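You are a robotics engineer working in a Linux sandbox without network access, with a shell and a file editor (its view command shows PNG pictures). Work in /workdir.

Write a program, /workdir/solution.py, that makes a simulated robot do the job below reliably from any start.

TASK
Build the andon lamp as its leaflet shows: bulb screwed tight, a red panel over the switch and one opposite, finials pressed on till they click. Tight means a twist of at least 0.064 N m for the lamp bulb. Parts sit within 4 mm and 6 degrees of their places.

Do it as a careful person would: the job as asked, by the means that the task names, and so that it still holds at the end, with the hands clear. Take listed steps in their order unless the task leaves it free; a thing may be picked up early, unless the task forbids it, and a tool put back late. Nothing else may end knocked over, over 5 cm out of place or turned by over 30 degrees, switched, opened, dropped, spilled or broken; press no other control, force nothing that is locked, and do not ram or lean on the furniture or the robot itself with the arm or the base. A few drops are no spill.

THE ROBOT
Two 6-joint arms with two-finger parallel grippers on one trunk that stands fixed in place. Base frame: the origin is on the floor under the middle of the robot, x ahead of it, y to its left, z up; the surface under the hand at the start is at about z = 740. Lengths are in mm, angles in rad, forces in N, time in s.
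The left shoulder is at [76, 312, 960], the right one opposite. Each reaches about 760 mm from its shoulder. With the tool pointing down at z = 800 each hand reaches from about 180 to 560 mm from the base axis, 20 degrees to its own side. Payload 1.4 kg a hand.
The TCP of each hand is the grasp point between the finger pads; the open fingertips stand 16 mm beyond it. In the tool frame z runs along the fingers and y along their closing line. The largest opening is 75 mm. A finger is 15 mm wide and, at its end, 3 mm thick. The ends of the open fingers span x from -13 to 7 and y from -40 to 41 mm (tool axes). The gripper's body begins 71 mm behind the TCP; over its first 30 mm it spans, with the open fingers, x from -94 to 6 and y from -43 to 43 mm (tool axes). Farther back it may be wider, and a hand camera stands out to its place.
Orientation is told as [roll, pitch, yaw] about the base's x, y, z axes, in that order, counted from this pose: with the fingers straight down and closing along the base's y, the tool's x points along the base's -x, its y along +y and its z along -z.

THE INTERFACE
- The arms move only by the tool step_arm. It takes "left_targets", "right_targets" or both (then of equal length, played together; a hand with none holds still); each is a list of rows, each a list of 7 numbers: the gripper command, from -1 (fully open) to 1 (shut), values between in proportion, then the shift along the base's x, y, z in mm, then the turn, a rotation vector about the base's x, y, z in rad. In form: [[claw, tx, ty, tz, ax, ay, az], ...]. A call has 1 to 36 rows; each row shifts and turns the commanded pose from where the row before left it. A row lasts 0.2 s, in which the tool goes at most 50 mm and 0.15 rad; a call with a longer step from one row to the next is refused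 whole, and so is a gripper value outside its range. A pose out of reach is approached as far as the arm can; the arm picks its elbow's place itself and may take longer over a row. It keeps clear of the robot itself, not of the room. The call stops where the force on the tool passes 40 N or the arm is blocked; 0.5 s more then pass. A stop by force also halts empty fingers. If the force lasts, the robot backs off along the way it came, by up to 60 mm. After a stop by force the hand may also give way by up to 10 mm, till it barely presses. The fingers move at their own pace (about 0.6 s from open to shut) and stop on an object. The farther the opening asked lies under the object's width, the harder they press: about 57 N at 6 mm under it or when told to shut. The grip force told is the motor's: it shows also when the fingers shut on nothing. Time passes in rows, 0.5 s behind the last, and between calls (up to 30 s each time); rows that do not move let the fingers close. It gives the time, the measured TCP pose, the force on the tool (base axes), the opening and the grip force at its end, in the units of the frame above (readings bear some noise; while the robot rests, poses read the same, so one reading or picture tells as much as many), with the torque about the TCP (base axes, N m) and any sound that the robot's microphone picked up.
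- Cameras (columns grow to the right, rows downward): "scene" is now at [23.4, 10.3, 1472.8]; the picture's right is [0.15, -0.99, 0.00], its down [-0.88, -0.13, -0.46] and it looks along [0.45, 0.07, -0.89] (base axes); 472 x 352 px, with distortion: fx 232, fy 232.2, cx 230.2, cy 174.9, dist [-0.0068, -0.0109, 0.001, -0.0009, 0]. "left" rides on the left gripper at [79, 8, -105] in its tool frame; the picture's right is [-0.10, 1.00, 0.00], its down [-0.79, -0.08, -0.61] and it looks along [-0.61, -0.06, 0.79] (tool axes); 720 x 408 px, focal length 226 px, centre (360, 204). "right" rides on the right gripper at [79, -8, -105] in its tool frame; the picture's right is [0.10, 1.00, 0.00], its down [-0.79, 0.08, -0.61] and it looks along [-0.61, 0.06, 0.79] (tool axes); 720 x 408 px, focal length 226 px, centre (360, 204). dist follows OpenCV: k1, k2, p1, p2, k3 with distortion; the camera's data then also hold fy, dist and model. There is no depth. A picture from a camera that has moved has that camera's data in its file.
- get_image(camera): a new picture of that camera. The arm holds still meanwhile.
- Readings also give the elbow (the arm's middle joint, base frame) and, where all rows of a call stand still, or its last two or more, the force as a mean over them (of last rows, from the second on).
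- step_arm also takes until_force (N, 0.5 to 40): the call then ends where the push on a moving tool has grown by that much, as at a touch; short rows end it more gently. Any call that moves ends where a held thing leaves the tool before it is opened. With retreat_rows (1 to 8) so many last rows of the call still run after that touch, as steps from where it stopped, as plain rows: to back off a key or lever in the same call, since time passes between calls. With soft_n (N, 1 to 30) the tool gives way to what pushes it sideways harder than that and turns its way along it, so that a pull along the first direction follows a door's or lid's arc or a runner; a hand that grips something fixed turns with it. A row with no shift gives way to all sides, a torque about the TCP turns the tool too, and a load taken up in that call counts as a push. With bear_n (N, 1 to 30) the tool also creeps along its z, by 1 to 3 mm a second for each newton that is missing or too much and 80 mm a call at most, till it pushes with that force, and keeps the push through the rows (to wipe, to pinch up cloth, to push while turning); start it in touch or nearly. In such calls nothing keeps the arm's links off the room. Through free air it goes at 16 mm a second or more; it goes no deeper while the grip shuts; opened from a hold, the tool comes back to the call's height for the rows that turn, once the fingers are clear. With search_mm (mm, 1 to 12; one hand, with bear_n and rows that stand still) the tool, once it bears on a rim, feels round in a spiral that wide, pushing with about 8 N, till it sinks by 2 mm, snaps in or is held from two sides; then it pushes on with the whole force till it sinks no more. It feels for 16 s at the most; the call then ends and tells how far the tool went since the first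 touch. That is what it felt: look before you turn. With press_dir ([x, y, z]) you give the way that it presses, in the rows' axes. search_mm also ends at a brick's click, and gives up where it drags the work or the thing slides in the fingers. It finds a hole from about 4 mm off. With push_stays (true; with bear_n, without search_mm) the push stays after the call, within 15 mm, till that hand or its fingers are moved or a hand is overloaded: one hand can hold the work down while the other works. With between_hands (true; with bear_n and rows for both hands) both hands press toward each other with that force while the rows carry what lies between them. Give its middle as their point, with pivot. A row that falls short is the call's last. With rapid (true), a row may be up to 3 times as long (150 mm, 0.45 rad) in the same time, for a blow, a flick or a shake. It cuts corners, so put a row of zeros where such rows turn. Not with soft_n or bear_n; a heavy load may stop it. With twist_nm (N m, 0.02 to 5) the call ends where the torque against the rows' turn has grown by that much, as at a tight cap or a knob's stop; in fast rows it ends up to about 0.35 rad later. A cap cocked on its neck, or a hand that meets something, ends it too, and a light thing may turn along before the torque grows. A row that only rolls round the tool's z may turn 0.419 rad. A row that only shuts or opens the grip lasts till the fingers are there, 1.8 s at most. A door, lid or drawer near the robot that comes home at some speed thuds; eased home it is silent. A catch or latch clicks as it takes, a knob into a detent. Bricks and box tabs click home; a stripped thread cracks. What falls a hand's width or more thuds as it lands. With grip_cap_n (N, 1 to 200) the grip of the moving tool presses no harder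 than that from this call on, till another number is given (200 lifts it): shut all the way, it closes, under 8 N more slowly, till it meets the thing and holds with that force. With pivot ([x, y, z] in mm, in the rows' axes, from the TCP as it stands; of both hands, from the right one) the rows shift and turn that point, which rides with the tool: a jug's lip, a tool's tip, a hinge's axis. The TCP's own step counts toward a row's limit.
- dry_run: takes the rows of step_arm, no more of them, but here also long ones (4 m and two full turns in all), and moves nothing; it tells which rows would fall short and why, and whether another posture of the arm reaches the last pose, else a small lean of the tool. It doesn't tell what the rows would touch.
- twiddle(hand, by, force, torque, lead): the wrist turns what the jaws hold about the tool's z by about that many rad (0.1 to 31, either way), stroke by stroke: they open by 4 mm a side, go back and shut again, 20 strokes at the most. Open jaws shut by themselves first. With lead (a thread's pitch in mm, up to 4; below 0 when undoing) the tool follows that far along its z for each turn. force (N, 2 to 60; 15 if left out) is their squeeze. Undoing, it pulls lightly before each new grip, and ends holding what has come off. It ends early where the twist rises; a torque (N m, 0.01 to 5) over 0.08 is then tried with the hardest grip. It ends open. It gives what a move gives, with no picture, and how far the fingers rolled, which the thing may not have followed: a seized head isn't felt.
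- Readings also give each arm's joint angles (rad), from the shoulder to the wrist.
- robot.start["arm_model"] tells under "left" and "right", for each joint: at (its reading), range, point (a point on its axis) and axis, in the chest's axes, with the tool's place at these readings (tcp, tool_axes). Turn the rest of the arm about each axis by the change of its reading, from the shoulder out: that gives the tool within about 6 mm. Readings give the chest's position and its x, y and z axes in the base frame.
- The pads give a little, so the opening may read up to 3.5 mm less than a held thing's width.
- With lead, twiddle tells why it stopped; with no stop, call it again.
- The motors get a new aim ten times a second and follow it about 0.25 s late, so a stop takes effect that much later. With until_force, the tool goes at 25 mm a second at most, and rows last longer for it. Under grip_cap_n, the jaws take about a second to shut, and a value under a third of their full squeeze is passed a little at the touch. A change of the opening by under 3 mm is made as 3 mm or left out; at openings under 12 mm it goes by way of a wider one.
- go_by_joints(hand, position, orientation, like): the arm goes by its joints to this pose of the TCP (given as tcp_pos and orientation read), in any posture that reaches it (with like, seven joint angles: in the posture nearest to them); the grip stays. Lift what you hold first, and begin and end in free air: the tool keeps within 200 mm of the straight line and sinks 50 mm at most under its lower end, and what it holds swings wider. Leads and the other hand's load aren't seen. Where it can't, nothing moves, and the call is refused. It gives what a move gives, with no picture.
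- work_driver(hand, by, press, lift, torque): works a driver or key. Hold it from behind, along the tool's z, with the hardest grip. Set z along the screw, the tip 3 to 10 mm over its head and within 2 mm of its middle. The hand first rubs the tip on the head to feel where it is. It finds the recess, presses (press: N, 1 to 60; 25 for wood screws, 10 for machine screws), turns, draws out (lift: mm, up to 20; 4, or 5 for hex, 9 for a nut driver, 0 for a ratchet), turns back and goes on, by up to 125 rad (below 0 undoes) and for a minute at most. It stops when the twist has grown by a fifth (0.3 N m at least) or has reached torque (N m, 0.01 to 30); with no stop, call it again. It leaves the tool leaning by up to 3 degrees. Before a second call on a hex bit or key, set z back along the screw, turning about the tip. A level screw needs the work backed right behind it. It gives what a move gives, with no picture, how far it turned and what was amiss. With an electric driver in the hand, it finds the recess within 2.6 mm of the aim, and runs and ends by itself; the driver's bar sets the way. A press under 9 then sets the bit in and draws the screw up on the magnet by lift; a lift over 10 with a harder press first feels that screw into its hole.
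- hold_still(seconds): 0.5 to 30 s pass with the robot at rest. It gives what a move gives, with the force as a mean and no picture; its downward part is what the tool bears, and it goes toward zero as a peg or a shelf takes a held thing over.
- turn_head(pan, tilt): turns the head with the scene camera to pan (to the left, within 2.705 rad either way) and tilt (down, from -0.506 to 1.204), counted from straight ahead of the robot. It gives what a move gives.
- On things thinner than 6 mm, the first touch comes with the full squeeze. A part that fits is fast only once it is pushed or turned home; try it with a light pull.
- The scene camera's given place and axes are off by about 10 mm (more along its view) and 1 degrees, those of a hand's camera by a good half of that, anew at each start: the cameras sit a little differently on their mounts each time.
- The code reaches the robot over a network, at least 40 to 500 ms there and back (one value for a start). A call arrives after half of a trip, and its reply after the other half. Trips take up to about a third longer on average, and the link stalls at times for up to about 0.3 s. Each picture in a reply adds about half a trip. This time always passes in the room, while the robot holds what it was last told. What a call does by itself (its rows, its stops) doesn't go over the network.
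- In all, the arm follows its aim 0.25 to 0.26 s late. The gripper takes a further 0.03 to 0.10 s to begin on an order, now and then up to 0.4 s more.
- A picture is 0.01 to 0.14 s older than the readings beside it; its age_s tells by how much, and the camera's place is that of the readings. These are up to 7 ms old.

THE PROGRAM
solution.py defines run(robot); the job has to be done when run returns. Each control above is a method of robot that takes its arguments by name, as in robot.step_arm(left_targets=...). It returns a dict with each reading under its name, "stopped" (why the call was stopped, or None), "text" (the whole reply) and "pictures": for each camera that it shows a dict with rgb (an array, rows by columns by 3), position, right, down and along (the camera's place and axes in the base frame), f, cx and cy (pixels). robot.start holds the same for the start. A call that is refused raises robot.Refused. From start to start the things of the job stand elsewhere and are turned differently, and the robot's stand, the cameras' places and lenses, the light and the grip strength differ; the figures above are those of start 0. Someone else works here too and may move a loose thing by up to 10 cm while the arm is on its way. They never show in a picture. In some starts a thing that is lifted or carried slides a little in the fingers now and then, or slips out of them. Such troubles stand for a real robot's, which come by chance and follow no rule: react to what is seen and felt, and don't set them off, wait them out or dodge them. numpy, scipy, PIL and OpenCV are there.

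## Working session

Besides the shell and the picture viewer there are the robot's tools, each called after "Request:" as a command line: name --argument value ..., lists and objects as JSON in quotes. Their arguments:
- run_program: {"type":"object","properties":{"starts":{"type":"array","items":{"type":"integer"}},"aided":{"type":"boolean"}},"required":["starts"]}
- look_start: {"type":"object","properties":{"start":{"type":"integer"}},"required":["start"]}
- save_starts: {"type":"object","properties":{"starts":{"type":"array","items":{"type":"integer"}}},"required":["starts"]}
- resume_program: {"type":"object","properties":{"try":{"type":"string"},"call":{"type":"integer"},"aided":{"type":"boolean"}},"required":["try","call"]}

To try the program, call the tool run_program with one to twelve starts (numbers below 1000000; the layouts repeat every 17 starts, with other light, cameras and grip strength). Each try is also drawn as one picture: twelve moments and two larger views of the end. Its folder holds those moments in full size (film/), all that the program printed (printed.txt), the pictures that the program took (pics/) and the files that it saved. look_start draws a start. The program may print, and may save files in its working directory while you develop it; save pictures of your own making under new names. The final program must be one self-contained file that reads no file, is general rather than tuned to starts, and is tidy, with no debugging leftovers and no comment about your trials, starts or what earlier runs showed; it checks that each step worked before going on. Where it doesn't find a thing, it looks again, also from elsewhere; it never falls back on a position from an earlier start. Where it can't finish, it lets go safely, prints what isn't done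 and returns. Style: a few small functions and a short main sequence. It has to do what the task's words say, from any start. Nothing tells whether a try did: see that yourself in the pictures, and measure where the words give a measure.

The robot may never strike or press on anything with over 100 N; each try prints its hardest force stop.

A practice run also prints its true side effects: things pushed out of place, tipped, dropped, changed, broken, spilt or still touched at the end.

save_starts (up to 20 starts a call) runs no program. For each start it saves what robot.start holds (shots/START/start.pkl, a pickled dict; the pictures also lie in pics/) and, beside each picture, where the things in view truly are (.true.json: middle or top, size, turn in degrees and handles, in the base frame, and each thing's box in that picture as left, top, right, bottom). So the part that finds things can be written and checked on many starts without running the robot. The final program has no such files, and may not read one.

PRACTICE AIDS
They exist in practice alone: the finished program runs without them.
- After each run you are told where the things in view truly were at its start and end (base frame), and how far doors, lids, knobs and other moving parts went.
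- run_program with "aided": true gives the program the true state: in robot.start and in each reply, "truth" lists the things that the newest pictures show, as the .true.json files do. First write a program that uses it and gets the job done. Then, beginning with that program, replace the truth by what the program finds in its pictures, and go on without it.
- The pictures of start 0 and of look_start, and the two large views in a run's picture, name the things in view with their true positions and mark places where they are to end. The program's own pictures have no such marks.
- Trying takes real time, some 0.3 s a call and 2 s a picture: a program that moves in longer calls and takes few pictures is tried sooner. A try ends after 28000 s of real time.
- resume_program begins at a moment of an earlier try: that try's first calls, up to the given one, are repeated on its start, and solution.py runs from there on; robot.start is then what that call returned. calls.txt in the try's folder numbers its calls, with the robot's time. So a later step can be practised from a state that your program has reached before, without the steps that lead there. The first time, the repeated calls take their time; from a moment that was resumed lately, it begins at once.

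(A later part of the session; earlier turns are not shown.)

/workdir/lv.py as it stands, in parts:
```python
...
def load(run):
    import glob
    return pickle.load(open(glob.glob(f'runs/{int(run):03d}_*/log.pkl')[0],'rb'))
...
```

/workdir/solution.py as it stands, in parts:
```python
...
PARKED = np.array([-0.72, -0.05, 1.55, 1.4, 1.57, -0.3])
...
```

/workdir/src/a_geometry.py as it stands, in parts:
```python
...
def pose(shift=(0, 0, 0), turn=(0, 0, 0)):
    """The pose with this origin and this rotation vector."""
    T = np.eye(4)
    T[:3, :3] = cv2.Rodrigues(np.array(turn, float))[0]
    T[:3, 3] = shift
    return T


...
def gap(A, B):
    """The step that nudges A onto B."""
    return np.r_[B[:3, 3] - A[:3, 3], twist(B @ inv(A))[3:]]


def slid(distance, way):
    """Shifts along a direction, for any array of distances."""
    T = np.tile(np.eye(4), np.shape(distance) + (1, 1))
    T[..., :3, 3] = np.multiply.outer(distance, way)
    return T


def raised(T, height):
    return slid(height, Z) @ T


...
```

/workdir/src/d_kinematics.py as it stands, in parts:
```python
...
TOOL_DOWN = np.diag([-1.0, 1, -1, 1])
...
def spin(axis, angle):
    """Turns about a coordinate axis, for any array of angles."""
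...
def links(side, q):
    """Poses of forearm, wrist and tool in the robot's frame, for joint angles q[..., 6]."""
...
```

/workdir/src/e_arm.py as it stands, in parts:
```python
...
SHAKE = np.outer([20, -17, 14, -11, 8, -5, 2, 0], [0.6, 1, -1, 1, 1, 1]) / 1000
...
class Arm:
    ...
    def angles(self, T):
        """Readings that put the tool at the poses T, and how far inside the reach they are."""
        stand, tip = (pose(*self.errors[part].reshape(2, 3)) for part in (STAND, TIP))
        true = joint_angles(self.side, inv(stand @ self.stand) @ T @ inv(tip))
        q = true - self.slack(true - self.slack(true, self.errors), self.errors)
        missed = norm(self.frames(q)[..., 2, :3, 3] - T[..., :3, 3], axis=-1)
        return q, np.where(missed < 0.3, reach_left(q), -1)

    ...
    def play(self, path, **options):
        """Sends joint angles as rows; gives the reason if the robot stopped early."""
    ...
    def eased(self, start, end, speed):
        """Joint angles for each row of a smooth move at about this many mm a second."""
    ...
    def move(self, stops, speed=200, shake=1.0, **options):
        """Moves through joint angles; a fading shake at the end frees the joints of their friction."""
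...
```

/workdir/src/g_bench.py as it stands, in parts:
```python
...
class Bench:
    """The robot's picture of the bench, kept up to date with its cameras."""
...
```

```bash
cd /workdir && cat src/i_detect.py src/j_plan.py src/k_seats.py
```

```text
# ---------------------------------------------------------------- finding loose parts

UPRIGHT, ON_SIDE, ON_END, UPSIDE_DOWN = (pose(turn=np.pi / 2 * t) for t in (0 * X, X, Y, 2 * X))
# For each kind of part: its main material, and the ways in which it can lie.
LOOKS = {
    "battery": ("green", [UPRIGHT, pose(turn=0.55 * X), ON_SIDE, ON_END]),
    "holder": ("white", [UPRIGHT, ON_SIDE, UPSIDE_DOWN]),
    "bulb": ("glass", [ON_END, pose(turn=2.1 * Y)]),
    "plain rail": ("dark", [UPRIGHT, ON_SIDE]),
    "lipped rail": ("light", [UPRIGHT, ON_SIDE, UPSIDE_DOWN]),
    "finial": ("brass", [UPRIGHT, ON_END]),
    "post": ("post", [ON_END]),
    "red panel": ("red", [ON_SIDE]),
    "cream panel": ("cream", [ON_SIDE]),
}
ROUND = ("bulb", "finial")
HUES = np.array([[1, -1, 0], [0, -1, 1], [1 / 3, 1 / 3, 1 / 3]], np.float32).T
LYING_FLAT = np.array([3, 3, 0.3, 0.005, 0.005, 0.12])
LYING_ASLANT = np.array([3, 3, 3, 0.12, 0.12, 0.12])


def coarse_grid(view):
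    return np.mgrid[2:view.size[1]:4, 2:view.size[0]:4][::-1].transpose(1, 2, 0)


def mask(view, bodies):
    """For every fourth pixel, the depth up to which a part would show apart from the bodies, and their material."""
    uv = coarse_grid(view)
    depth, _, material, _ = view.cast(bodies, uv.reshape(-1, 2))
    low = apply(view.pose, view.rays(uv.reshape(-1, 2)) * depth[:, None])[:, 2] < 1
    floor = low & np.isin(material, [MATERIAL[name] for name in ("felt", "table", "light")])
    depth = np.where(floor, depth + 25, depth - 45).reshape(uv.shape[:2])
    return cv2.erode(depth, np.ones((2, 2))), material.reshape(uv.shape[:2])


def study(bench, view):
    """Prepares a picture for finding parts: masks what stands there anyway, and takes colours against the felt."""
    view.open, material = mask(view, view.sees(bench.bodies(bench.loose())) + view.others)
    tint = np.log(view.smooth(0.7) + 25) @ HUES
    felt = tint[2::4, 2::4][material == MATERIAL["felt"]]
    usual = LOG_COLOUR[MATERIAL["felt"]] @ HUES
    view.tint = tint - (np.percentile(felt, 55, axis=0) if len(felt) > 50 else usual).astype(np.float32)
    return view


def likeness(tint, material):
    """How much colours look like a material, from 0 to 1."""
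    mean = (LOG_COLOUR[MATERIAL[material]] - LOG_COLOUR[MATERIAL["felt"]]) @ HUES
    spread = [0.05, 0.05, 0.1 if mean[2] > 0 else 0.25] + np.array([0.25, 0.25, 0.1]) * abs(mean)
    off = (tint - mean.astype(np.float32)) / spread.astype(np.float32)
    return 1 / (1 + np.einsum("...i,...i", off, off) / 6) ** 2


def probe(view, points):
    """Colours at points[n, m] of the world, and the weight of each: zero where it is hidden."""
    seen = apply(inv(view.pose).astype(np.float32), points.astype(np.float32))
    uv = view.project(seen).astype(np.float32)
    cell = (uv / 4).astype(int)
    depth = view.depth[cell[..., 1].clip(0, len(view.depth) - 1), cell[..., 0].clip(0, view.depth.shape[1] - 1)]
    z = np.maximum(seen[..., 2], 1)
    weight = (view.holds(uv) & (z > 30) & (z < depth)) * np.minimum(view.f / z, 1.5)
    return np.concatenate([cv2.remap(view.tint, rows, None, cv2.INTER_LINEAR)
                           for rows in np.array_split(uv, len(uv) // 30000 + 1)]), weight


@functools.cache
def stencil(kind, rest):
    """A part resting on z = 0, and points just inside and just outside its outline as seen from above."""
    shape, T = SHAPES[kind], LOOKS[kind][1][rest]
    T = raised(T, -apply(T, shape.points)[:, 2].min())
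    above = View(dict(f=9000, cx=100.5, cy=100.5, rgb=np.zeros((201, 201, 3)),
                      right=X, down=-Y, along=-Z, position=9000 * Z))
    uv = np.mgrid[:201, :201][::-1].reshape(2, -1).T
    depth = above.cast([(shape, inv(above.pose) @ T)], uv)[0].reshape(201, 201)
    inset = cv2.distanceTransform((depth < 9001).astype(np.uint8), cv2.DIST_L2, 5)
    ring = cv2.findContours((inset > 3).astype(np.uint8), cv2.RETR_EXTERNAL, cv2.CHAIN_APPROX_NONE)[0][0][:, 0]
    count = 12 + len(ring) // 16
    u, v = ring[np.arange(count) * len(ring) // count].T
    dv, du = np.gradient(cv2.GaussianBlur(inset, (0, 0), 1.5))
    inside = np.c_[u - 100, 100 - v, 9000 - depth[v, u]]
    halo = 6.5 + np.minimum(9000 - depth.min() - inside[:, 2:], 7) * (kind in ROUND)
    outside = inside + halo * unit(np.c_[-du[v, u], dv[v, u], np.zeros(count)])
    return T, apply(inv(T), inside), apply(inv(T), outside)


def stencil_scores(kind, rest, poses, views):
    """How well the pictures show a part's colour inside its outline and another outside, at each pose."""
    _, inside, outside = stencil(kind, rest)
    inner, outer = (p @ poses[:, :3, :3].transpose(0, 2, 1) + poses[:, None, :3, 3] for p in (inside, outside))
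    score, total = 0, 0.5 * len(inside)
    for view in views:
        (a, weight), (b, _) = probe(view, inner), probe(view, outer)
        contrast = np.sqrt(np.einsum("...i,...i", a - b, a - b))
        score += (weight * likeness(a, LOOKS[kind][0]) * contrast / (contrast + 0.15)).sum(1)
        total += weight.sum(1)
    return score / total


def proposals(kind, views, places):
    """Likely poses of a kind of part near the places, the best first, each with its way of lying."""
    material, rests = LOOKS[kind]
    round_about = 16 * np.array([0 * X, X, Y, -X, -Y])
    salience, total = 0, 0.5
    for view in views:
        tint, weight = probe(view, places[:, None] + round_about)
        contrast = norm(tint[:, 1:] - tint[:, :1], axis=2).max(1)
        salience += weight[:, 0] * likeness(tint[:, 0], material) * contrast / (contrast + 0.15)
        total += weight[:, 0]
    chance = (salience / total) ** 4 + 1e-12
    found = []
    for rest in range(len(rests)):
        T, inside, _ = stencil(kind, rest)
        n = 300 * len(inside) if len(places) > 5000 else 80 * len(inside)
        poses = spin(2, RANDOM.uniform(0, 2 * np.pi, n)) @ T
        anchors = apply_each(poses, inside[RANDOM.integers(len(inside), size=n)] * RANDOM.uniform(0.6, 1, (n, 1)))
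        poses[:, :2, 3] += (places[RANDOM.choice(len(places), n, p=chance / chance.sum())] - anchors)[:, :2]
        poses[:, 2, 3] += ground(poses[:, :3, 3])
        size = norm(inside, axis=1).max()
        for jitter in (1.0, 0.7, 0.4, 0.25, 0):
            scores = stencil_scores(kind, rest, poses, views)
            best = distinct(poses, scores, 0.3 * size, 16 if jitter else 8)
            poses, scores = poses[best], scores[best]
            if jitter:
                poses = np.concatenate([poses, jittered(np.repeat(poses, 40, axis=0), size, jitter)])
        found += [(score, rest, T) for score, T in zip(scores, poses)]
    return sorted(found, key=lambda item: -item[0])


def distinct(poses, scores, apart, count):
    """Indices of the best poses that differ in place or heading."""
    marks = np.c_[poses[:, :3, 3] / apart, 0.8 * poses[:, :2, 2], 0.02 * apart * poses[:, :2, 0]]
    scores, chosen = scores.copy(), []
    while len(chosen) < count and scores.max() >= 0:
        chosen.append(scores.argmax())
        scores[norm(marks - marks[chosen[-1]], axis=1) < 1] = -1
    return chosen


def jittered(poses, size, scale):
    steps = RANDOM.normal(0, scale, (len(poses), 6))
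    turns = Rotation.from_rotvec(steps[:, 3:] * [3, 3, 6] / max(size, 20)).as_matrix()
    out = poses.copy()
    out[:, :3, :3] = turns @ poses[:, :3, :3]
    out[:, :3, 3] += steps[:, :3] * [3, 3, 2]
    out[:, :2, 3] += poses[:, :2, 0] * RANDOM.normal(0, scale * size / 8, (len(poses), 1))
    return out


def fitted(kind, T, spread, views, bodies):
    """A part fitted to pictures from a first guess, with the share of its outline that they confirm."""
    def model(x):
        return [[(SHAPES[kind], inv(view.pose) @ nudged(T, x))] for view in views]

    others = [view.sees(bodies) + view.others for view in views]
    fit = Fit(views, model, others, spread, 3.0).search((2, 1.2), 180).refine()
    part = Thing(kind, nudged(T, fit.x))
    part.cover, part.share, part.length = fit.covariance, *(value[0] for value in fit.support())
    return part


def settled(kind, rest, T, views, bodies):
    """The better of two fits: lying flat on the board or the table, or lying aslant."""
    flat = stencil(kind, rest)[0]
    turn = T @ inv(flat)
    flat = pose([*T[:2, 3], 0], np.arctan2(turn[1, 0] - turn[0, 1], turn[0, 0] + turn[1, 1]) * Z) @ flat
    points = apply(flat, skin(SHAPES[kind], 6))
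    flat = raised(flat, np.percentile(ground(points[points[:, 2] < 2.5]), 60))
    level, aslant = (fitted(kind, *guess, views, bodies) for guess in ((flat, LYING_FLAT), (T, LYING_ASLANT)))
    level.share += 0.04 + 1.5 / norm(SHAPES[kind].points, axis=1).max()
    part = max(level, aslant, key=lambda part: part.share)
    part.merit = part.share * np.sqrt(stencil_scores(kind, rest, part.pose[None], views)[0])
    part.rest, part.flat = rest, part is level
    return part


def detect(bench, kind, views, places):
    """A part of this kind that the pictures show near the places and that is not known yet, or None."""
    bodies = bench.bodies()
    known, loose = Obstacles(bodies), [(t.shape, t.pose) for t in bench.loose()]
    for view in views:
        view.depth = np.minimum(view.open, mask(view, view.sees(loose))[0]) if loose else view.open
    places = places[known.gaps(places) > 3]
    for leaflet in (t for t in bench.things if t.kind == "leaflet"):
        x, y, _ = apply(inv(leaflet.pose), places).T
        places = places[(x < 0) | (abs(y) > 215)]
    guesses, reach = proposals(kind, views, places), 6 + 0.4 * norm(SHAPES[kind].points, axis=1).max()
    for _ in range(4):
        if not guesses or guesses[0][0] < 0.15:
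            break
        place = guesses[0][2][:3, 3]
        here = [g for g in guesses if norm(g[2][:3, 3] - place) < reach]
        guesses = [g for g in guesses if norm(g[2][:3, 3] - place) >= reach]
        rivals = [g for g in here if g[0] > 0.65 * here[0][0]][:6]
        best = sorted(views, key=lambda view: -probe(view, place[None, None] + 8 * np.eye(3))[1].sum())[:3]
        part = max((settled(kind, rest, T, best, bodies) for _, rest, T in rivals), key=lambda p: p.merit)
        part.score = here[0][0]
        DEBUG.append(part)
        if part.merit > 0.25 and known.gaps(part.pose[None, :3, 3])[0] > 0:
            return part
    return None
DEBUG = []


# ---------------------------------------------------------------- choosing grasps

def round_pinches(height, width, steps):
    return [((0, 0, height), np.cos(a) * X + np.sin(a) * Y, width, 0) for a in np.arange(steps) * np.pi / steps]


PANEL_PINCHES = [((x, 0, 53), Y, 4, abs(x) / 30) for x in (-20, 0, 20)]
# For each kind of part: its pinches (middle, closing line, width, price), how far past the middle
# the fingertips may reach, and how many turns about its z axis leave it the same.
HOLDS = {
    "battery": ([((0, 0, 5), Y, 30, 0), ((0, 0, 5), X, 46, 2), ((0, 0, 0), Z, 17, 3), ((0, 0, 0), Y, 30, 1)], (3.5,), 2),
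    "holder": (round_pinches(6, 26.5, 12), (8,), 4),
    "bulb": (round_pinches(10.5, 32, 12), (8, 12), 24),
    "post": ([((0, 0, z), axis, 18.5, 0.3 + z / 100) for z in (-30, -5, 20, 40) for axis in (X, Y)], (12,), 4),
    "red panel": (PANEL_PINCHES, (8,), 2),
    "cream panel": (PANEL_PINCHES, (8,), 2),
    "plain rail": ([((x, 0, 0.5), Y, 18.2, abs(x) / 30) for x in (-20, 0, 20)]
                   + [((x, 0, 0), Z, 11, 0.5) for x in (-30, 0, 30, -68, 68)], (3.5, 2), 2),
    "lipped rail": ([((x, 0, 5), Y, 18.2, abs(x) / 30) for x in (-20, 0, 20)]
                    + [((x, 0, 5.5), Z, 11, 0.5) for x in (-67, 67)], (4, 7), 2),
    "finial": (round_pinches(-2, 15.6, 12), (2, 4), 24),
}
SPARE = 13.0


class Grasps:
    """The ways to hold a kind of part: tool poses in its frame, widths, prices and lengths of approach."""

    def __init__(self, kind):
        shape, (pinches, overlaps, _) = SHAPES[kind], HOLDS[kind]
        rows = []
        for (middle, axis, width, price), sign, overlap in itertools.product(pinches, (1, -1), overlaps):
            for angle in np.arange(24) * np.pi / 12:
                z = pose(turn=angle * axis)[:3, :3] @ (Y if axis[2] else -Z)
                T = frame(np.cross(sign * axis, z), sign * axis, z, middle - (16 - overlap) * z)
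                x, y, z = apply(inv(T), skin(shape, 3)).T
                in_fingers = (x < 8) & (x > -9 - 0.9 * (16 - z)) & (z < 17.5)
                bumps = in_fingers & (abs(y) > width / 2 + 1.5)
                bumps |= (z < -58) & (x > -98) & (x < 12) | (z < -88) & (x < 108) & (x > 0)
                if not bumps.any():
                    approach = np.clip(42 - z[(x < 8) & (x > -30)].min(), 40, 100)
                    rows.append((T, width, price + 0.05 * (max(overlaps) - overlap), approach))
        self.tool, self.width, self.price, self.approach = map(np.array, zip(*rows))


grasps = functools.cache(Grasps)


def alike(kind, T):
    """All poses in which a part looks as it does at T."""
    return T @ spin(2, np.arange(HOLDS[kind][2]) * 2 * np.pi / HOLDS[kind][2])


def stance_costs(bench, arm, part, poses, index, rise, limit=250):
    """What it costs to hold a part at poses[n] with the grasps index[n]: infinite where the arm cannot
    reach or has no room to come and go, along its fingers when empty and straight up with the part."""
    g = grasps(part.kind)
    tool, cost = poses @ g.tool[index], np.full(len(index), np.inf)
    rows = np.flatnonzero((tool[:, 2, 2] < 0.05) & (arm.rough_reach(tool) > -0.12))
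    if not len(rows):
        return cost
    tool, back = tool[rows], -g.approach[index[rows]]
    q, reach = arm.angles(np.stack([tool, tool @ slid(back / 2, Z), tool @ slid(back, Z),
                                    raised(tool, rise / 2), raised(tool, rise)]))
    reach = np.where(np.ptp(q, axis=0).max(1) < 0.9, reach.min(0), -1)
    tilt = np.arccos(-tool[:, 2, 2].clip(-1, 1))
    rough = g.price[index[rows]] + 12 * (0.2 - reach).clip(0) + 1.2 * tilt ** 2
    keep = np.flatnonzero(reach > 0.035)
    keep = keep[np.argsort(rough[keep] + RANDOM.uniform(0, 1.5, len(keep)))[:limit]]
    if len(keep):
        q, width = q[:, keep].reshape(-1, 6), np.tile(g.width[index[rows[keep]]] + SPARE, 5)
        room = arm_clearance(arm, q, bench.obstacles(arm, [part], floor=False), width).reshape(5, -1).min(0)
        above = arm_clearance(arm, q[:len(keep)], FLOOR, width[:len(keep)])
        crowded = 6 / room.clip(0.5, 12) + 0.6 / above.clip(0.3, 6)
        cost[rows[keep]] = np.where((room > 1) & (above > 0.5), rough[keep] + crowded, np.inf)
    return cost


def pick_costs(bench, arm, part):
    n = len(grasps(part.kind).tool)
    return stance_costs(bench, arm, part, np.tile(part.pose, (n, 1, 1)), np.arange(n), 30, 400)


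def place_costs(bench, arm, part, goals, index, rise, limit=250):
    """Costs[goal, grasp] of setting a part down."""
    poses = np.repeat(goals, len(index), axis=0)
    return stance_costs(bench, arm, part, poses, np.tile(index, len(goals)), rise, limit).reshape(len(goals), -1)


class Plan:
    """Take a part with this arm and grasp, and bring it to this pose."""

    def __init__(self, cost=np.inf, arm=None, grasp=None, goal=None):
        self.cost, self.arm, self.grasp, self.goal = cost, arm, grasp, goal


def best_plan(bench, part, goals, rise):
    """The cheapest way to bring a part to one of the goals with a single grasp."""
    best = Plan()
    for arm in bench.arms:
        pick = pick_costs(bench, arm, part)
        index = np.argsort(pick)[:min(np.isfinite(pick).sum(), 200)]
        if len(index):
            total = place_costs(bench, arm, part, goals, index, rise, 400) + pick[index]
            goal, k = np.unravel_index(total.argmin(), total.shape)
            if total[goal, k] < best.cost:
                best = Plan(total[goal, k], arm, index[k], goals[goal])
    return best


# ---------------------------------------------------------------- the lamp as the leaflet shows it

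POST_FOOT, POST_TOP, PIN_TOP = BASE_TOP - 20.4, BASE_TOP + 124.1, BASE_TOP + 155.6


class Seat:
    """Where a part belongs.  It begins to go in at the height entry above that, and is let go at drop."""

    def __init__(self, kind, place, entry, across=False, drop=0.0, posts=()):
        self.kind, self.entry, self.drop, self.posts = kind, entry, drop, posts
        self.nominal, self.part = pose(place, across * np.pi / 2 * Z), None

    def pose(self):
        """The seat as it follows the posts that it rests on."""
        if not self.posts:
            return self.nominal
        tops = np.array([apply(seat.part.pose, 70 * Z) for seat in self.posts])
        ought = np.array([apply(seat.nominal, 70 * Z) for seat in self.posts])
        span, usual = tops[-1] - tops[0], ought[-1] - ought[0]
        turn = np.cross(usual, span)[2] / 110 ** 2
        return nudged(self.nominal, np.r_[(tops - ought).mean(0)[:2], 0, 0, 0, turn])


def lamp_seats():
    """All seats in the order of the leaflet."""
    posts = {(a, b): Seat("post", (55 * a, 55 * b, POST_FOOT + 88), 20.4) for a, b in
             ((1, 1), (1, -1), (-1, 1), (-1, -1))}
    seats = [Seat("battery", (0, 0, POCKET_FLOOR + 8.5), 17.2, across=True, drop=9.5),
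             Seat("holder", (0, 0, RECESS_FLOOR + 15.5), 5.6),
             Seat("bulb", (0, 0, RECESS_FLOOR + 31 + 18), 14), *posts.values()]

    def sides(kind, height, entry, across):
        return [Seat(kind, (55 * s * across, 55 * s * (not across), height), entry, across,
                     posts=[posts[(s, t) if across else (t, s)] for t in (1, -1)]) for s in (1, -1)]

    seats += sides("red panel", BASE_TOP + 62, 124.1, True) + sides("cream panel", BASE_TOP + 62, 124.1, False)
    seats += sides("plain rail", POST_TOP + 5.5, 31.5, False) + sides("lipped rail", POST_TOP + 11, 20.5, True)
    return seats + [Seat("finial", (55 * a, 55 * b, POST_TOP + 22 + 9.1), 9.5, posts=[post])
                    for (a, b), post in posts.items()]
```

```bash
cd /workdir && cat t16.py dev.py dat.py rec.py mk.py x1.py lv.py lay.py; python lay.py | head -60
```

```text
from dat import *
def fake(s):
    st=pickle.load(open(f'shots/{s}/start.pkl','rb')); b=Bench(types.SimpleNamespace(start=st)); v=View(st['pictures']['scene']); O=pose(-lay.base(s))
    for a in b.arms: a.stand=O; a.q=a.aim=PARKED
    if not b.find_board(v): v.pose=O@v.told
    for a in b.arms: a.stand=O
    b.find_leaflet(v)
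    for t in lay.things(s):
        k=NAMES[t['name']]
        if k=='post' or 'panel' in k: continue
        T=pose(np.array(t['centre'])-lay.base(s),np.radians(t['yaw'])*Z)
        if t['tilt']>60: T=T@pose(turn=np.radians(t['tilt'])*(X if 'rail' in k else Y))
        else: T=raised(T,max(0,-FLOOR.clearance(SHAPES[k],T[None],4)[0]))
        b.things.append(Thing(k,T))
    return b
if __name__=='__main__':
  for s in map(int,sys.argv[1:]):
    b=fake(s); o=''; t0=time.time()
    for seat in lamp_seats():
        parts=[t for t in b.things if t.kind==seat.kind and not t.seated]
        if not parts: parts=[Thing('finial',pose([-150,-40,9.1]))]; b.things+=parts
        plans=[(best_plan(b,p,alike(p.kind,raised(seat.nominal,seat.drop)),seat.entry+12),p) for p in parts[:2]]
        pl,p=min(plans,key=lambda a:a[0].cost)
        if pl.arm:
            g=grasps(p.kind).tool[pl.grasp]; tl=lambda T:round(np.degrees(np.arccos(-(T@g)[2,2])))
            o+=f' {p.kind[:3]}:{pl.arm.name[0]}{pl.cost:.0f}({tl(p.pose)},{tl(pl.goal)})'
        else: o+=f" {p.kind[:3].upper()}:--{''.join(a.name[0] for a in b.arms if np.isfinite(pick_costs(b,a,p)).any())}"
        p.pose=seat.nominal; p.seated=True; seat.part=p
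    print(s,lay.base(s)[:2],'%.0fs'%(time.time()-t0),o,flush=True)
import glob,json,pickle,time,sys,os
for _f in sorted(glob.glob('/workdir/src/[a-y]_*.py')): exec(compile(open(_f).read(),_f,'exec'))
from lv import load,sheet,zoom
np.set_printoptions(precision=2,suppress=True,linewidth=200)
def overlay(view,bodies,others=(),s=2,box_=None,gamma=.8,flip=True,spacing=4):
    im=cv2.resize((255*(view.rgb/255.)**gamma).astype(np.uint8),None,fx=s,fy=s,interpolation=cv2.INTER_CUBIC)
    o=Outline(view,list(bodies),list(others),spacing)
    if len(o):
        uv=o.pixels([T for _,T in bodies]); off,tr=o.measure(uv,2.)
        for p,f,t,w in zip(uv,off,tr,o.weight):
            c=(0,255,255) if (abs(f)<.8 and t>.3) else (255,0,255)
            q=(p+.5)*s-.5
            cv2.circle(im,(int(q[0]*16),int(q[1]*16)),int((16 if w>.5 else 8)*max(1,s/3)),c,-1,cv2.LINE_AA,4)
    if flip and view.size[0]>700: im=np.ascontiguousarray(im[::-1,::-1])
    if box_ is not None: im=im[int(box_[1]*s):int(box_[3]*s),int(box_[0]*s):int(box_[2]*s)]
    return im
def truth_pose(t): return pose(t['centre'],[0,0,np.radians(t['yaw'])])
from dev import *
import rec,lay,types
NAMES={'battery pack':'battery','bulb holder':'holder','lamp bulb':'bulb','brass finial':'finial','plain rail':'plain rail','lipped rail':'lipped rail','lamp post':'post','red lamp panel':'red panel','cream lamp panel':'cream panel'}
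RUNS={int(d.split('start')[1]):int(d[5:8]) for d in glob.glob('runs/00[7-8]_*')}
def bench(s):
    """replays the survey data of a start: bench, head view, hand views, truth (world)"""
    C=rec.calls(RUNS[s],s); L=pickle.load(open(glob.glob(f'runs/{RUNS[s]:03d}_start{s}/log.pkl')[0],'rb'))
    b=Bench(types.SimpleNamespace(start=rec.unstrip(C[0][2]))); V=[]; truth=[]
    hv=View(rec.unstrip([c for c in C if c[1].get('camera')=='scene'][-1][2])['pictures']['scene']); b.find_board(hv); b.find_leaflet(hv); hv.others=[]; hv.tag='head'
    for l in L['log']:
        a=b.arms[l['arm']=='right']; a.mount=l['mount']; a.q=l['q']; a.width=l['width']; b.other(a).q=PARKED
        v=View(rec.unstrip(C[l['n']][2])['pictures'][a.name]); T=a.tool; b.look(a,view=v); v.innov=gap(T,a.tool); v.tag=l['tag']; v.arm=a.name; V.append(v)
    for c in C:
        for t in c[2].get('truth') or []:
            p=np.array(t['centre'])-lay.base(s); k=NAMES.get(t['name'],t['name'])
            if not any(u[0]==k and norm(u[1]-p)<8 for u in truth): truth.append((k,p,t['yaw'],t['tilt']))
    return b,hv,V,truth
def get(s):
    return bench(s)
if __name__=='__main__':
    ims={'bulb':[],'finial':[]}; I=[]
    for s in RUNS:
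        b,hv,V,truth=bench(s); I+=[v.innov for v in V if v.tag=='near']
        print(s,[(t[1].tolist(),t[3]) for t in truth if t[0]=='finial'],set(t[0] for t in truth)-set(NAMES.values()))
        for v in V:
            for k,p,yaw,tilt in truth:
                c=apply(inv(v.pose),p); uv=v.project(c)
                if k in ims and c[2]>20 and v.holds(uv,25) and v.cast(v.others,uv[None])[1][0]<0:
                    r=(48 if k=='bulb' else 20)*v.f/c[2]; M=np.array([[-r/110,0,uv[0]+r],[0,-r/110,uv[1]+r]])
                    ims[k].append((c[2],cv2.warpAffine(v.rgb,M,(220,220),flags=cv2.INTER_CUBIC|cv2.WARP_INVERSE_MAP)))
    print(np.std(I,0)*[1,1,1,1e3,1e3,1e3])
    sheet([i for k in ims for _,i in sorted(ims[k],key=lambda a:a[0])[:(6 if k=='bulb' else 12)]],6)
import pickle,glob,copy,time,traceback,numpy as np,cv2
def strip(r):
    r=dict(r)
    if r.get('pictures'): r['pictures']={c:{**p,'rgb':cv2.imencode('.png',p['rgb'],[cv2.IMWRITE_PNG_COMPRESSION,1])[1]} for c,p in r['pictures'].items()}
    return r
def unstrip(r):
    r=dict(r)
    if r.get('pictures'): r['pictures']={c:{**p,'rgb':cv2.imdecode(p['rgb'],1)} for c,p in r['pictures'].items()}
    return r
class Rec:
    def __init__(s,robot):
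        s.r=robot; s.start=robot.start; s.Refused=robot.Refused; s.f=open('calls.pkl','wb'); s.n=0; s.put('start',{},robot.start); s.truth=robot.start.get('truth')
    def put(s,name,k,r): pickle.dump((name,k,strip(r)),s.f); s.f.flush()
    def __getattr__(s,name):
        def call(**k):
            r=getattr(s.r,name)(**k); s.n+=1; s.put(name,k,r); s.truth=r.get('truth',s.truth); return r
        return call
def calls(run,start='*'):
    f=open(glob.glob(f'/workdir/runs/{int(run):03d}_start{start}/calls.pkl')[0],'rb'); L=[]
    try:
        while 1: L.append(pickle.load(f))
    except (EOFError,pickle.UnpicklingError): return L
class End(BaseException): pass
class Replay:
    class Refused(Exception): pass
    def __init__(s,run,upto=1e9): s.L=calls(run); s.start=unstrip(s.L[0][2]); s.n=0; s.upto=upto; s.truth=s.start.get('truth')
    def __getattr__(s,name):
        def call(**k):
            if s.n>=s.upto or s.n+1>=len(s.L): raise End()
            s.n+=1; nm,kk,r=s.L[s.n]; assert nm==name,(s.n,nm,name); s.truth=r.get('truth',s.truth); return unstrip(r)
        return call
import glob,sys
s=''.join(open(f).read() for f in sorted(glob.glob('/workdir/src/[a-z]_*.py')))
if len(sys.argv)>1:
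    s+='\n'+(open(sys.argv[1]).read() if sys.argv[1]!='-' else '')
    s+='''
import sys,os,shutil; sys.path.insert(0,'/workdir')
np.set_printoptions(precision=2,suppress=True,linewidth=200)
_run=run
def run(robot):
    import rec
    open('prog.py','w').write(open('/workdir/solution.py').read())
    _run(rec.Rec(robot))
'''
open('/workdir/solution.py','w').write(s); compile(s,'solution.py','exec'); print(s.count('\n'),'lines')
def run(robot):
    import pickle
    b=Bench(robot); get_bearings(b); log=[]
    pts=floor_grid(30,8); wish=np.ones(len(pts)); wish[Obstacles(b.bodies()).clearance(SHAPES['finial'],np.array([pose(p+3*Z) for p in pts]),8)<-3]=0
    def look(arm,tag):
        T=arm.tool; v=b.look(arm); g=gap(T,arm.tool)
        log.append(dict(arm=arm.name,q=arm.q,n=robot.n,cam=v.pose,fit=nudged(T,b.fit.x[:6])@arm.mount,cov=b.fit.covariance,quality=v.quality,tag=tag,mount=arm.mount,stand=arm.stand,width=arm.width,innov=g))
        return v
    for arm in b.arms[::-1]:
        for k in range(3):
            b.travel(arm,best_viewpoint(b,arm,pts,wish,(270,380)),shake=0); v=look(arm,'survey')
            wish=wish*(1-.7*sharpness(v,v.pose,pts,[(s,inv(v.pose)@T) for s,T in b.bodies()]+v.others).clip(0,1.2))
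        for k in range(4):
            tg=np.array([[0,0,35],[0,0,35],[75,-260,80] if arm.side<0 else [-50,170,60],[-120,arm.side*330,0]][k],float)[None]
            q=viewpoints(b,arm,tg,(170,260))
            if len(q): b.travel(arm,q[0]); look(arm,'near')
        b.travel(arm,PARKED,shake=0)
    pickle.dump(dict(log=log,leaflet=b.things[-1].pose,head=b.head_error),open('log.pkl','wb'))
    print(' '.join('%.2f'%l['quality'] for l in log))
import pickle,sys,numpy as np,cv2
def load(run):
    import glob
    return pickle.load(open(glob.glob(f'runs/{int(run):03d}_*/log.pkl')[0],'rb'))
def up(p): return np.ascontiguousarray(p['rgb'][::-1,::-1] if p['cam']!='scene' else p['rgb'])
def sheet(ims,cols=2,out='v/a.png',labels=None):
    w=max(i.shape[1] for i in ims);h=max(i.shape[0] for i in ims)
    W=np.zeros((h*((len(ims)+cols-1)//cols),w*cols,3),np.uint8)
    for k,i in enumerate(ims):
        y,x=(k//cols)*h,(k%cols)*w; W[y:y+i.shape[0],x:x+i.shape[1]]=i
        if labels: cv2.putText(W,str(labels[k]),(x+4,y+16),0,.55,(0,255,255),2)
    cv2.imwrite(out,W[...,::-1])
def zoom(im,box,s,gamma=1):
    x0,y0,x1,y1=box; c=im[max(y0,0):y1,max(x0,0):x1]
    c=(255*(c/255.)**gamma).astype(np.uint8)
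    return cv2.resize(c,None,fx=s,fy=s,interpolation=cv2.INTER_CUBIC)
if __name__=='__main__':
    L=load(sys.argv[1]); ids=[int(a) for a in sys.argv[2].split(',')]
    sheet([up(L[i]) for i in ids],int(sys.argv[3]) if len(sys.argv)>3 else 2,labels=ids)
def grid(im,box,s,gamma=1,step=20):
    c=zoom(im,box,s,gamma).copy(); x0,y0,x1,y1=box
    for x in range(-(-x0//step)*step,x1,step):
        for y in range(-(-y0//step)*step,y1,step): cv2.drawMarker(c,(int((x-x0+.5)*s),int((y-y0+.5)*s)),(0,255,255),cv2.MARKER_CROSS,5)
        cv2.putText(c,str(x),(int((x-x0)*s)-10,10),0,.38,(0,255,255),1)
    for y in range(-(-y0//step)*step,y1,step): cv2.putText(c,str(y),(0,int((y-y0)*s)+5),0,.38,(0,255,255),1)
    return c
import json,numpy as np,glob
def things(s):
    T=[]
    for c in('scene','left','right'):
        for t in json.load(open(f'shots/{s}/pics/000_{c}.true.json'))['things']:
            if not any(u['name']==t['name'] and u['centre']==t['centre'] for u in T): T.append(t)
    return T
def base(s):
    P=[t['centre'] for t in things(s) if t['name']=='lamp post']; p=max(P,key=lambda c:c[1]); return np.array([p[0]-75,p[1]+170,751])
if __name__=='__main__':
  for s in range(17):
    b=base(s); o=f'{s} base {b[0]:.0f},{b[1]:.0f}: '
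    for t in sorted(things(s),key=lambda t:t['name']):
        if 'post' in t['name'] or 'panel' in t['name']: continue
        c=np.array(t['centre'])-b; o+=f"{t['name'][:7].replace(' ','')}({c[0]:.0f},{c[1]:.0f},{c[2]:.0f} y{t['yaw']:.0f}"+(f" t{t['tilt']}" if t['tilt'] else '')+') '
    print(o)
0 base 440,50: battery(-183,-67,8 y159) brassf(12,-107,9 y-174) bulbho(-192,-248,15 y-104) lampbu(19,-360,16 y30 t90) lipped(43,424,11 y-82) lipped(-58,445,11 y36) plainr(-50,275,5 y0) plainr(-50,320,5 y0) 
1 base 490,0: battery(138,41,4 y91 t38) brassf(-42,146,9 y93) bulbho(-184,-199,15 y-123) lampbu(-164,-284,16 y55 t90) lipped(73,358,11 y-75) lipped(-63,502,0 y-21) plainr(-101,271,5 y-12) plainr(-131,419,5 y172) 
2 base 490,50: battery(174,38,-3 y89) brassf(30,-136,9 y150) bulbho(149,-223,11 y140 t11) lampbu(7,-457,13 y-71 t123) lipped(41,366,11 y-6) lipped(-139,434,11 y-129) plainr(-50,275,5 y0) plainr(35,457,3 y-157 t13) 
3 base 490,50: battery(-43,-264,8 y-60) brassf(-116,-17,9 y110) bulbho(-188,-240,15 y-138) lampbu(-182,-360,16 y23 t90) lipped(34,356,11 y177) lipped(-37,505,0 y31) plainr(-50,275,5 y0) plainr(-50,320,5 y0) 
4 base 440,150: battery(-130,52,8 y-76) brassf(125,-204,9 y-29) bulbho(-176,-26,15 y-44) lampbu(-164,-288,16 y-79 t90) lipped(-50,365,11 y0) lipped(-18,476,-2 y17 t90) plainr(-183,349,5 y81) plainr(-50,320,5 y0) 
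5 base 440,-50: battery(-123,-253,8 y-76) brassf(-222,-11,-3 y-128 t90) bulbho(-214,-114,14 y127 t15) lampbu(114,-319,16 y-60 t90) lipped(-88,373,11 y67) lipped(81,346,11 y-69) plainr(-50,275,5 y0) plainr(9,529,-6 y-147) 
6 base 440,50: battery(-198,-178,8 y178) brassf(142,-66,-3 y-71 t104) bulbho(-61,-238,15 y-59) lampbu(15,-373,16 y-14 t90) lipped(59,419,11 y40) lipped(-108,478,-2 y-179 t90) plainr(-50,275,5 y0) plainr(-89,322,5 y179) 
7 base 490,-50: battery(-159,-39,8 y-147) brassf(-16,-154,9 y-28) bulbho(162,-180,10 y-108 t12) lampbu(10,-411,16 y-99 t90) lipped(-50,365,11 y0) lipped(10,464,7 y60 t11) plainr(-50,275,5 y0) plainr(-50,320,5 y0) 
8 base 490,150: battery(-180,-81,8 y75) brassf(-121,47,9 y-85) bulbho(-92,-154,15 y-159) lampbu(4,-380,16 y62 t90) lipped(-5,472,-2 y-176 t90) lipped(-50,410,11 y0) plainr(5,275,5 y175) plainr(-83,326,5 y-8) 
9 base 490,100: battery(-177,-156,8 y-167) brassf(-62,-207,9 y-7) bulbho(-99,-270,15 y-21) lampbu(-6,-383,16 y14 t90) lipped(-50,365,11 y0) lipped(-50,410,11 y0) plainr(-50,275,5 y0) plainr(-35,520,-2 y152 t90) 
10 base 490,150: battery(-96,-182,8 y107) brassf(-204,-196,9 y-2) bulbho(8,-238,15 y125) lampbu(-62,-325,16 y74 t90) lipped(-50,365,11 y0) lipped(-43,467,7 y-133 t11) plainr(-50,275,5 y0) plainr(-50,320,5 y0) 
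11 base 440,50: battery(-169,-201,8 y92) brassf(-177,-12,9 y-116) bulbho(-35,-211,15 y-37) lampbu(19,-388,16 y66 t90) lipped(-80,330,11 y174) lipped(-50,410,11 y0) plainr(-50,275,5 y0) plainr(21,513,-6 y-18) 
12 base 490,0: battery(-168,-86,8 y9) brassf(-128,77,9 y95) bulbho(-199,-261,15 y99) lampbu(-67,-408,16 y-18 t90) lipped(-146,392,11 y-177) lipped(-121,488,3 y30 t90) plainr(-50,275,5 y0) plainr(-109,322,5 y5) 
13 base 440,50: battery(-170,-245,8 y171) brassf(111,-188,9 y-135) bulbho(8,-270,15 y100) lampbu(122,-289,16 y86 t94) lipped(-57,483,0 y31) lipped(-50,410,11 y0) plainr(-50,275,5 y0) plainr(-124,351,5 y-177) 
14 base 440,0: battery(118,72,8 y-126) brassf(-201,20,9 y93) bulbho(-19,-220,15 y151) lampbu(88,-402,16 y24 t90) lipped(-161,367,11 y90) lipped(-32,390,11 y13) plainr(15,293,5 y150) plainr(-13,513,-6 y-154) 
15 base 440,100: battery(-103,-213,8 y-64) brassf(-175,6,9 y139) bulbho(-198,-182,15 y-60) lampbu(-185,-303,16 y-61 t90) lipped(69,382,11 y89) lipped(-52,508,0 y-66) plainr(-50,275,5 y0) plainr(-50,320,5 y0) 
16 base 490,150: battery(-61,-214,8 y-109) brassf(152,-138,-2 y15) bulbho(-194,-130,15 y50) lampbu(-170,-335,16 y175 t90) lipped(13,410,11 y-53) lipped(-86,500,0 y180) plainr(-50,275,5 y0) plainr(-50,320,5 y0) 
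```

View /workdir/start0/pics/000_scene.png

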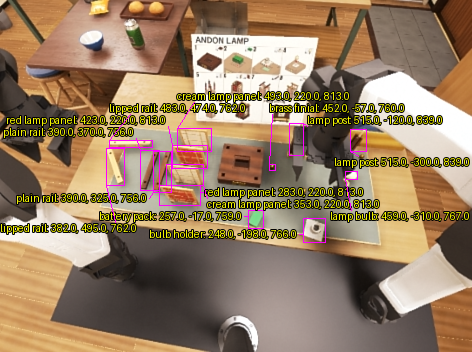

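```bash
cd /workdir && cat > x2.py <<'E'
def run(robot):
    import pickle
    b=Bench(robot); log=[]
    for arm in b.arms:
        arm.stand=np.eye(4)
        T=pose([440,arm.side*230,960],[0,-.4,0])@spin(2,arm.side*.5)@TOOL_DOWN
        q0,r=arm.angles(T); q1,_=arm.angles(raised(T,-15)); q2,_=arm.angles(T@slid(45,Z))
        arm.move([q0]); arm.move([q0])
        def trial(tag,path):
            arm.move([q0]); s=arm.q; p=path(s); arm.play(p); log.append((arm.name,tag,s,np.array(p),arm.q,arm.force))
        for a in (8,14,20,28):
            trial('imp%d'%a,lambda s:[s+a/1000*np.array([.6,1,-1,1,1,1]),s])
        for g in (q1,q2):
            for k in (0,.4,.55,.7):
                trial('sh%.2f'%k,lambda s:arm.eased(s,g,100)+list(g+k*SHAKE))
            trial('ff',lambda s:[q+np.sign(g-s)*np.array([4,7,7,7,7,7])/1000 for q in arm.eased(s,g,100)]+[g])
        arm.move([PARKED],shake=0)
    pickle.dump(log,open('log.pkl','wb'))
E
python mk.py x2.py
```

```text
1409 lines
```

Request:
run_program --starts '[15,11,4]' --aided true

```text
start 15: the program ran to its end; ended at 177 s after 62 calls; force stops 0; side effects: none; picture: runs/009_start15/film.png
truly, at the start (base frame, mm): battery pack middle [337.0, -113.0, 759.0], turned -64.0 degrees; bulb holder middle [242.0, -82.0, 766.0], turned -60.0 degrees; lamp post middle [515.0, -70.0, 839.0], turned -90.0 degrees; red lamp panel middle [283.0, 270.0, 813.0], turned -90.0 degrees; plain rail middle [390.0, 375.0, 756.0], turned 0.0 degrees; lamp post middle [515.0, -130.0, 839.0], turned -90.0 degrees; cream lamp panel middle [353.0, 270.0, 813.0], turned -90.0 degrees; plain rail middle [390.0, 420.0, 756.0], turned 0.0 degrees; lamp post middle [515.0, -190.0, 839.0], turned -90.0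 degrees; red lamp panel middle [423.0, 270.0, 813.0], turned -90.0 degrees; lipped rail middle [509.0, 482.0, 762.0], turned 89.0 degrees; lamp post middle [515.0, -250.0, 839.0], turned -90.0 degrees; cream lamp panel middle [493.0, 270.0, 813.0], turned -90.0 degrees; lipped rail middle [388.0, 608.0, 751.0], turned -66.0 degrees; lamp bulb middle [255.0, -203.0, 767.0], turned -61.0 degrees; brass finial middle [265.0, 106.0, 760.0], turned 139.0 degrees
truly, at the end (base frame, mm): battery pack middle [337.0, -113.0, 759.0], turned -64.0 degrees; bulb holder middle [242.0, -82.0, 766.0], turned -60.0 degrees; lamp post middle [515.0, -70.0, 839.0], turned -90.0 degrees; red lamp panel middle [283.0, 270.0, 813.0], turned -90.0 degrees; plain rail middle [390.0, 375.0, 756.0], turned 0.0 degrees; lamp post middle [515.0, -130.0, 839.0], turned -90.0 degrees; cream lamp panel middle [353.0, 270.0, 813.0], turned -90.0 degrees; plain rail middle [390.0, 420.0, 756.0], turned 0.0 degrees; lamp post middle [515.0, -190.0, 839.0], turned -90.0 degrees; red lamp panel middle [423.0, 270.0, 813.0], turned -90.0 degrees; lipped rail middle [509.0, 482.0, 762.0], turned 89.0 degrees; lamp post middle [515.0, -250.0, 839.0], turned -90.0 degrees; cream lamp panel middle [493.0, 270.0, 813.0], turned -90.0 degrees; lipped rail middle [388.0, 608.0, 751.0], turned -66.0 degrees; lamp bulb middle [255.0, -203.0, 767.0], turned -61.0 degrees; brass finial middle [265.0, 106.0, 760.0], turned 139.0 degrees

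start 11: the program ran to its end; ended at 176 s after 62 calls; force stops 0; side effects: none; picture: runs/009_start11/film.png
truly, at the start (base frame, mm): battery pack middle [271.0, -151.0, 759.0], turned 92.0 degrees; bulb holder middle [405.0, -161.0, 766.0], turned -37.0 degrees; lamp post middle [515.0, -120.0, 839.0], turned -90.0 degrees; red lamp panel middle [283.0, 220.0, 813.0], turned -90.0 degrees; plain rail middle [390.0, 325.0, 756.0], turned 0.0 degrees; lamp post middle [515.0, -180.0, 839.0], turned -90.0 degrees; cream lamp panel middle [353.0, 220.0, 813.0], turned -90.0 degrees; plain rail middle [461.0, 563.0, 745.0], turned -18.0 degrees; lamp post middle [515.0, -240.0, 839.0], turned -90.0 degrees; red lamp panel middle [423.0, 220.0, 813.0], turned -90.0 degrees; lipped rail middle [360.0, 380.0, 762.0], turned 174.0 degrees; lamp post middle [515.0, -300.0, 839.0], turned -90.0 degrees; cream lamp panel middle [493.0, 220.0, 813.0], turned -90.0 degrees; lipped rail middle [390.0, 460.0, 762.0], turned 0.0 degrees; lamp bulb middle [459.0, -338.0, 767.0], turned 66.0 degrees; brass finial middle [263.0, 38.0, 760.0], turned -116.0 degrees
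truly, at the end (base frame, mm): battery pack middle [271.0, -151.0, 759.0], turned 92.0 degrees; bulb holder middle [405.0, -161.0, 766.0], turned -37.0 degrees; lamp post middle [515.0, -120.0, 839.0], turned -90.0 degrees; red lamp panel middle [283.0, 220.0, 813.0], turned -90.0 degrees; plain rail middle [390.0, 325.0, 756.0], turned 0.0 degrees; lamp post middle [515.0, -180.0, 839.0], turned -90.0 degrees; cream lamp panel middle [353.0, 220.0, 813.0], turned -90.0 degrees; plain rail middle [461.0, 563.0, 745.0], turned -18.0 degrees; lamp post middle [515.0, -240.0, 839.0], turned -90.0 degrees; red lamp panel middle [423.0, 220.0, 813.0], turned -90.0 degrees; lipped rail middle [360.0, 380.0, 762.0], turned 174.0 degrees; lamp post middle [515.0, -300.0, 839.0], turned -90.0 degrees; cream lamp panel middle [493.0, 220.0, 813.0], turned -90.0 degrees; lipped rail middle [390.0, 460.0, 762.0], turned 0.0 degrees; lamp bulb middle [459.0, -338.0, 767.0], turned 66.0 degrees; brass finial middle [263.0, 38.0, 760.0], turned -116.0 degrees

start 4: the program ran to its end; ended at 164 s after 62 calls; force stops 0; side effects: none; picture: runs/009_start4/film.png
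truly, at the start (base frame, mm): battery pack middle [310.0, 202.0, 759.0], turned -76.0 degrees; bulb holder middle [264.0, 124.0, 766.0], turned -44.0 degrees; lamp post middle [515.0, -20.0, 839.0], turned -90.0 degrees; red lamp panel middle [283.0, 320.0, 813.0], turned -90.0 degrees; plain rail middle [257.0, 499.0, 756.0], turned 81.0 degrees; lamp post middle [515.0, -80.0, 839.0], turned -90.0 degrees; cream lamp panel middle [353.0, 320.0, 813.0], turned -90.0 degrees; plain rail middle [390.0, 470.0, 756.0], turned 0.0 degrees; lamp post middle [515.0, -140.0, 839.0], turned -90.0 degrees; red lamp panel middle [423.0, 320.0, 813.0], turned -90.0 degrees; lipped rail middle [390.0, 515.0, 762.0], turned 0.0 degrees; lamp post middle [515.0, -200.0, 839.0], turned -90.0 degrees; cream lamp panel middle [493.0, 320.0, 813.0], turned -90.0 degrees; lipped rail middle [422.0, 626.0, 749.0], turned 17.0 degrees; lamp bulb middle [276.0, -138.0, 767.0], turned -79.0 degrees; brass finial middle [565.0, -54.0, 760.0], turned -29.0 degrees
truly, at the end (base frame, mm): battery pack middle [310.0, 202.0, 759.0], turned -76.0 degrees; bulb holder middle [264.0, 124.0, 766.0], turned -44.0 degrees; lamp post middle [515.0, -20.0, 839.0], turned -90.0 degrees; red lamp panel middle [283.0, 320.0, 813.0], turned -90.0 degrees; plain rail middle [257.0, 499.0, 756.0], turned 81.0 degrees; lamp post middle [515.0, -80.0, 839.0], turned -90.0 degrees; cream lamp panel middle [353.0, 320.0, 813.0], turned -90.0 degrees; plain rail middle [390.0, 470.0, 756.0], turned 0.0 degrees; lamp post middle [515.0, -140.0, 839.0], turned -90.0 degrees; red lamp panel middle [423.0, 320.0, 813.0], turned -90.0 degrees; lipped rail middle [390.0, 515.0, 762.0], turned 0.0 degrees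; lamp post middle [515.0, -200.0, 839.0], turned -90.0 degrees; cream lamp panel middle [493.0, 320.0, 813.0], turned -90.0 degrees; lipped rail middle [422.0, 626.0, 749.0], turned 17.0 degrees; lamp bulb middle [276.0, -138.0, 767.0], turned -79.0 degrees; brass finial middle [565.0, -54.0, 760.0], turned -29.0 degrees
```

```bash
cd /workdir && cat > t17.py <<'E'
from dev import *
import collections
R=collections.defaultdict(list)
for f in sorted(glob.glob('runs/009_*/log.pkl')):
    cnt=collections.Counter()
    for name,tag,s,p,q,F in pickle.load(open(f,'rb')):
        side=1 if name=='left' else -1; cnt[name,tag]+=1
        e=(q-p[-1])*1000; T=links(side,np.array([p[-1],q]))[2]
        R[tag,cnt[name,tag]].append(np.r_[e,gap(*T)[:3],(p[-1]-s)*1000 if 'imp' not in tag else np.zeros(6)])
np.set_printoptions(precision=1)
for k,v in R.items():
    v=np.array(v); print(k,'mean',v[:,:9].mean(0),'sd',v[:,:9].std(0),'dq',v[0,9:].round() if k[0]=='ff' else '')
E
python t17.py; head -5 runs/009_start4/calls.txt | cut -c1-250
```

```text
('imp8', 1) mean [-0.9 -0.2 -0.   0.4 -0.8  0.1 -0.   0.1  0. ] sd [0.6 0.7 0.9 1.1 0.7 1.4 0.2 0.3 0.1] dq 
('imp14', 1) mean [ 0.3  0.3 -1.5  2.7  2.8  4.7 -0.1  0.1  0.2] sd [1.1 0.5 0.9 1.2 2.5 1.2 0.3 0.4 0.4] dq 
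('imp20', 1) mean [ 1.   1.5 -4.7  5.7  3.9  4.6 -0.  -0.3  0.5] sd [1.9 1.5 3.5 4.5 3.  3.3 0.8 0.5 0.5] dq 
('imp28', 1) mean [ 1.   5.1 -6.   3.9  4.   3.8  0.7  0.  -0.3] sd [1.3 2.5 3.7 2.8 4.  3.3 0.9 0.8 0.5] dq 
('sh0.00', 1) mean [ 0.1 -5.2 -7.6  9.1  0.8  0.7 -0.  -0.1  3.7] sd [0.9 0.9 6.3 4.5 1.3 2.2 0.8 0.3 1.8] dq 
('sh0.40', 1) mean [-0.1 -6.7 -5.8  6.  -0.5  1.   0.2  0.2  3.9] sd [0.9 0.8 2.2 4.3 1.2 1.5 0.7 0.4 0.5] dq 
('sh0.55', 1) mean [ 0.2 -5.7 -3.9  3.7  1.7  2.   0.3  0.5  3.1] sd [2.  0.7 4.9 3.3 1.6 1.3 1.3 0.6 1.3] dq 
('sh0.70', 1) mean [-0.2 -5.6 -2.3  2.2  0.5  0.8  0.2  0.2  2.6] sd [0.7 2.1 4.  3.9 1.8 2.8 0.7 0.4 1.1] dq 
('ff', 1) mean [ 0.2 -5.7 -6.1  7.9  0.2  0.5 -0.2  0.1  3.5] sd [1.3 0.9 2.4 2.6 1.2 1.8 0.3 0.4 0.8] dq [ -1.   4.  51. -57.   0.  -2.]
('sh0.00', 2) mean [  3.9 -19.7  -6.8  10.3   1.8   4.3   0.    0.4   9.1] sd [1.3 2.1 4.2 3.2 2.5 1.7 0.8 1.5 0.5] dq 
('sh0.40', 2) mean [  1.6 -16.2  -1.9   2.9   1.5   2.9   0.4   0.4   6.6] sd [1.9 3.1 3.5 3.7 2.8 2.8 0.5 0.7 1.6] dq 
('sh0.55', 2) mean [  1.4 -14.    1.7  -2.    1.1   1.4   0.4   0.2   5. ] sd [0.6 2.9 3.9 3.7 1.6 1.  0.8 0.5 1. ] dq 
('sh0.70', 2) mean [  1.8 -12.3  -0.9   1.8   2.4   1.5   0.2  -0.    4.9] sd [1.5 3.4 5.1 3.2 2.4 1.9 1.  0.6 0.9] dq 
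('ff', 2) mean [  1.4 -14.2  -3.1   5.7   1.6  -0.4  -0.   -0.    6. ] sd [0.9 3.8 3.8 2.5 1.8 2.6 0.8 0.5 1.2] dq [  -7.   91.   47. -142.   -2.   -7.]
1 4.0 s step_arm
2 6.8 s step_arm
3 9.6 s step_arm
4 10.6 s step_arm
5 13.5 s step_arm
```

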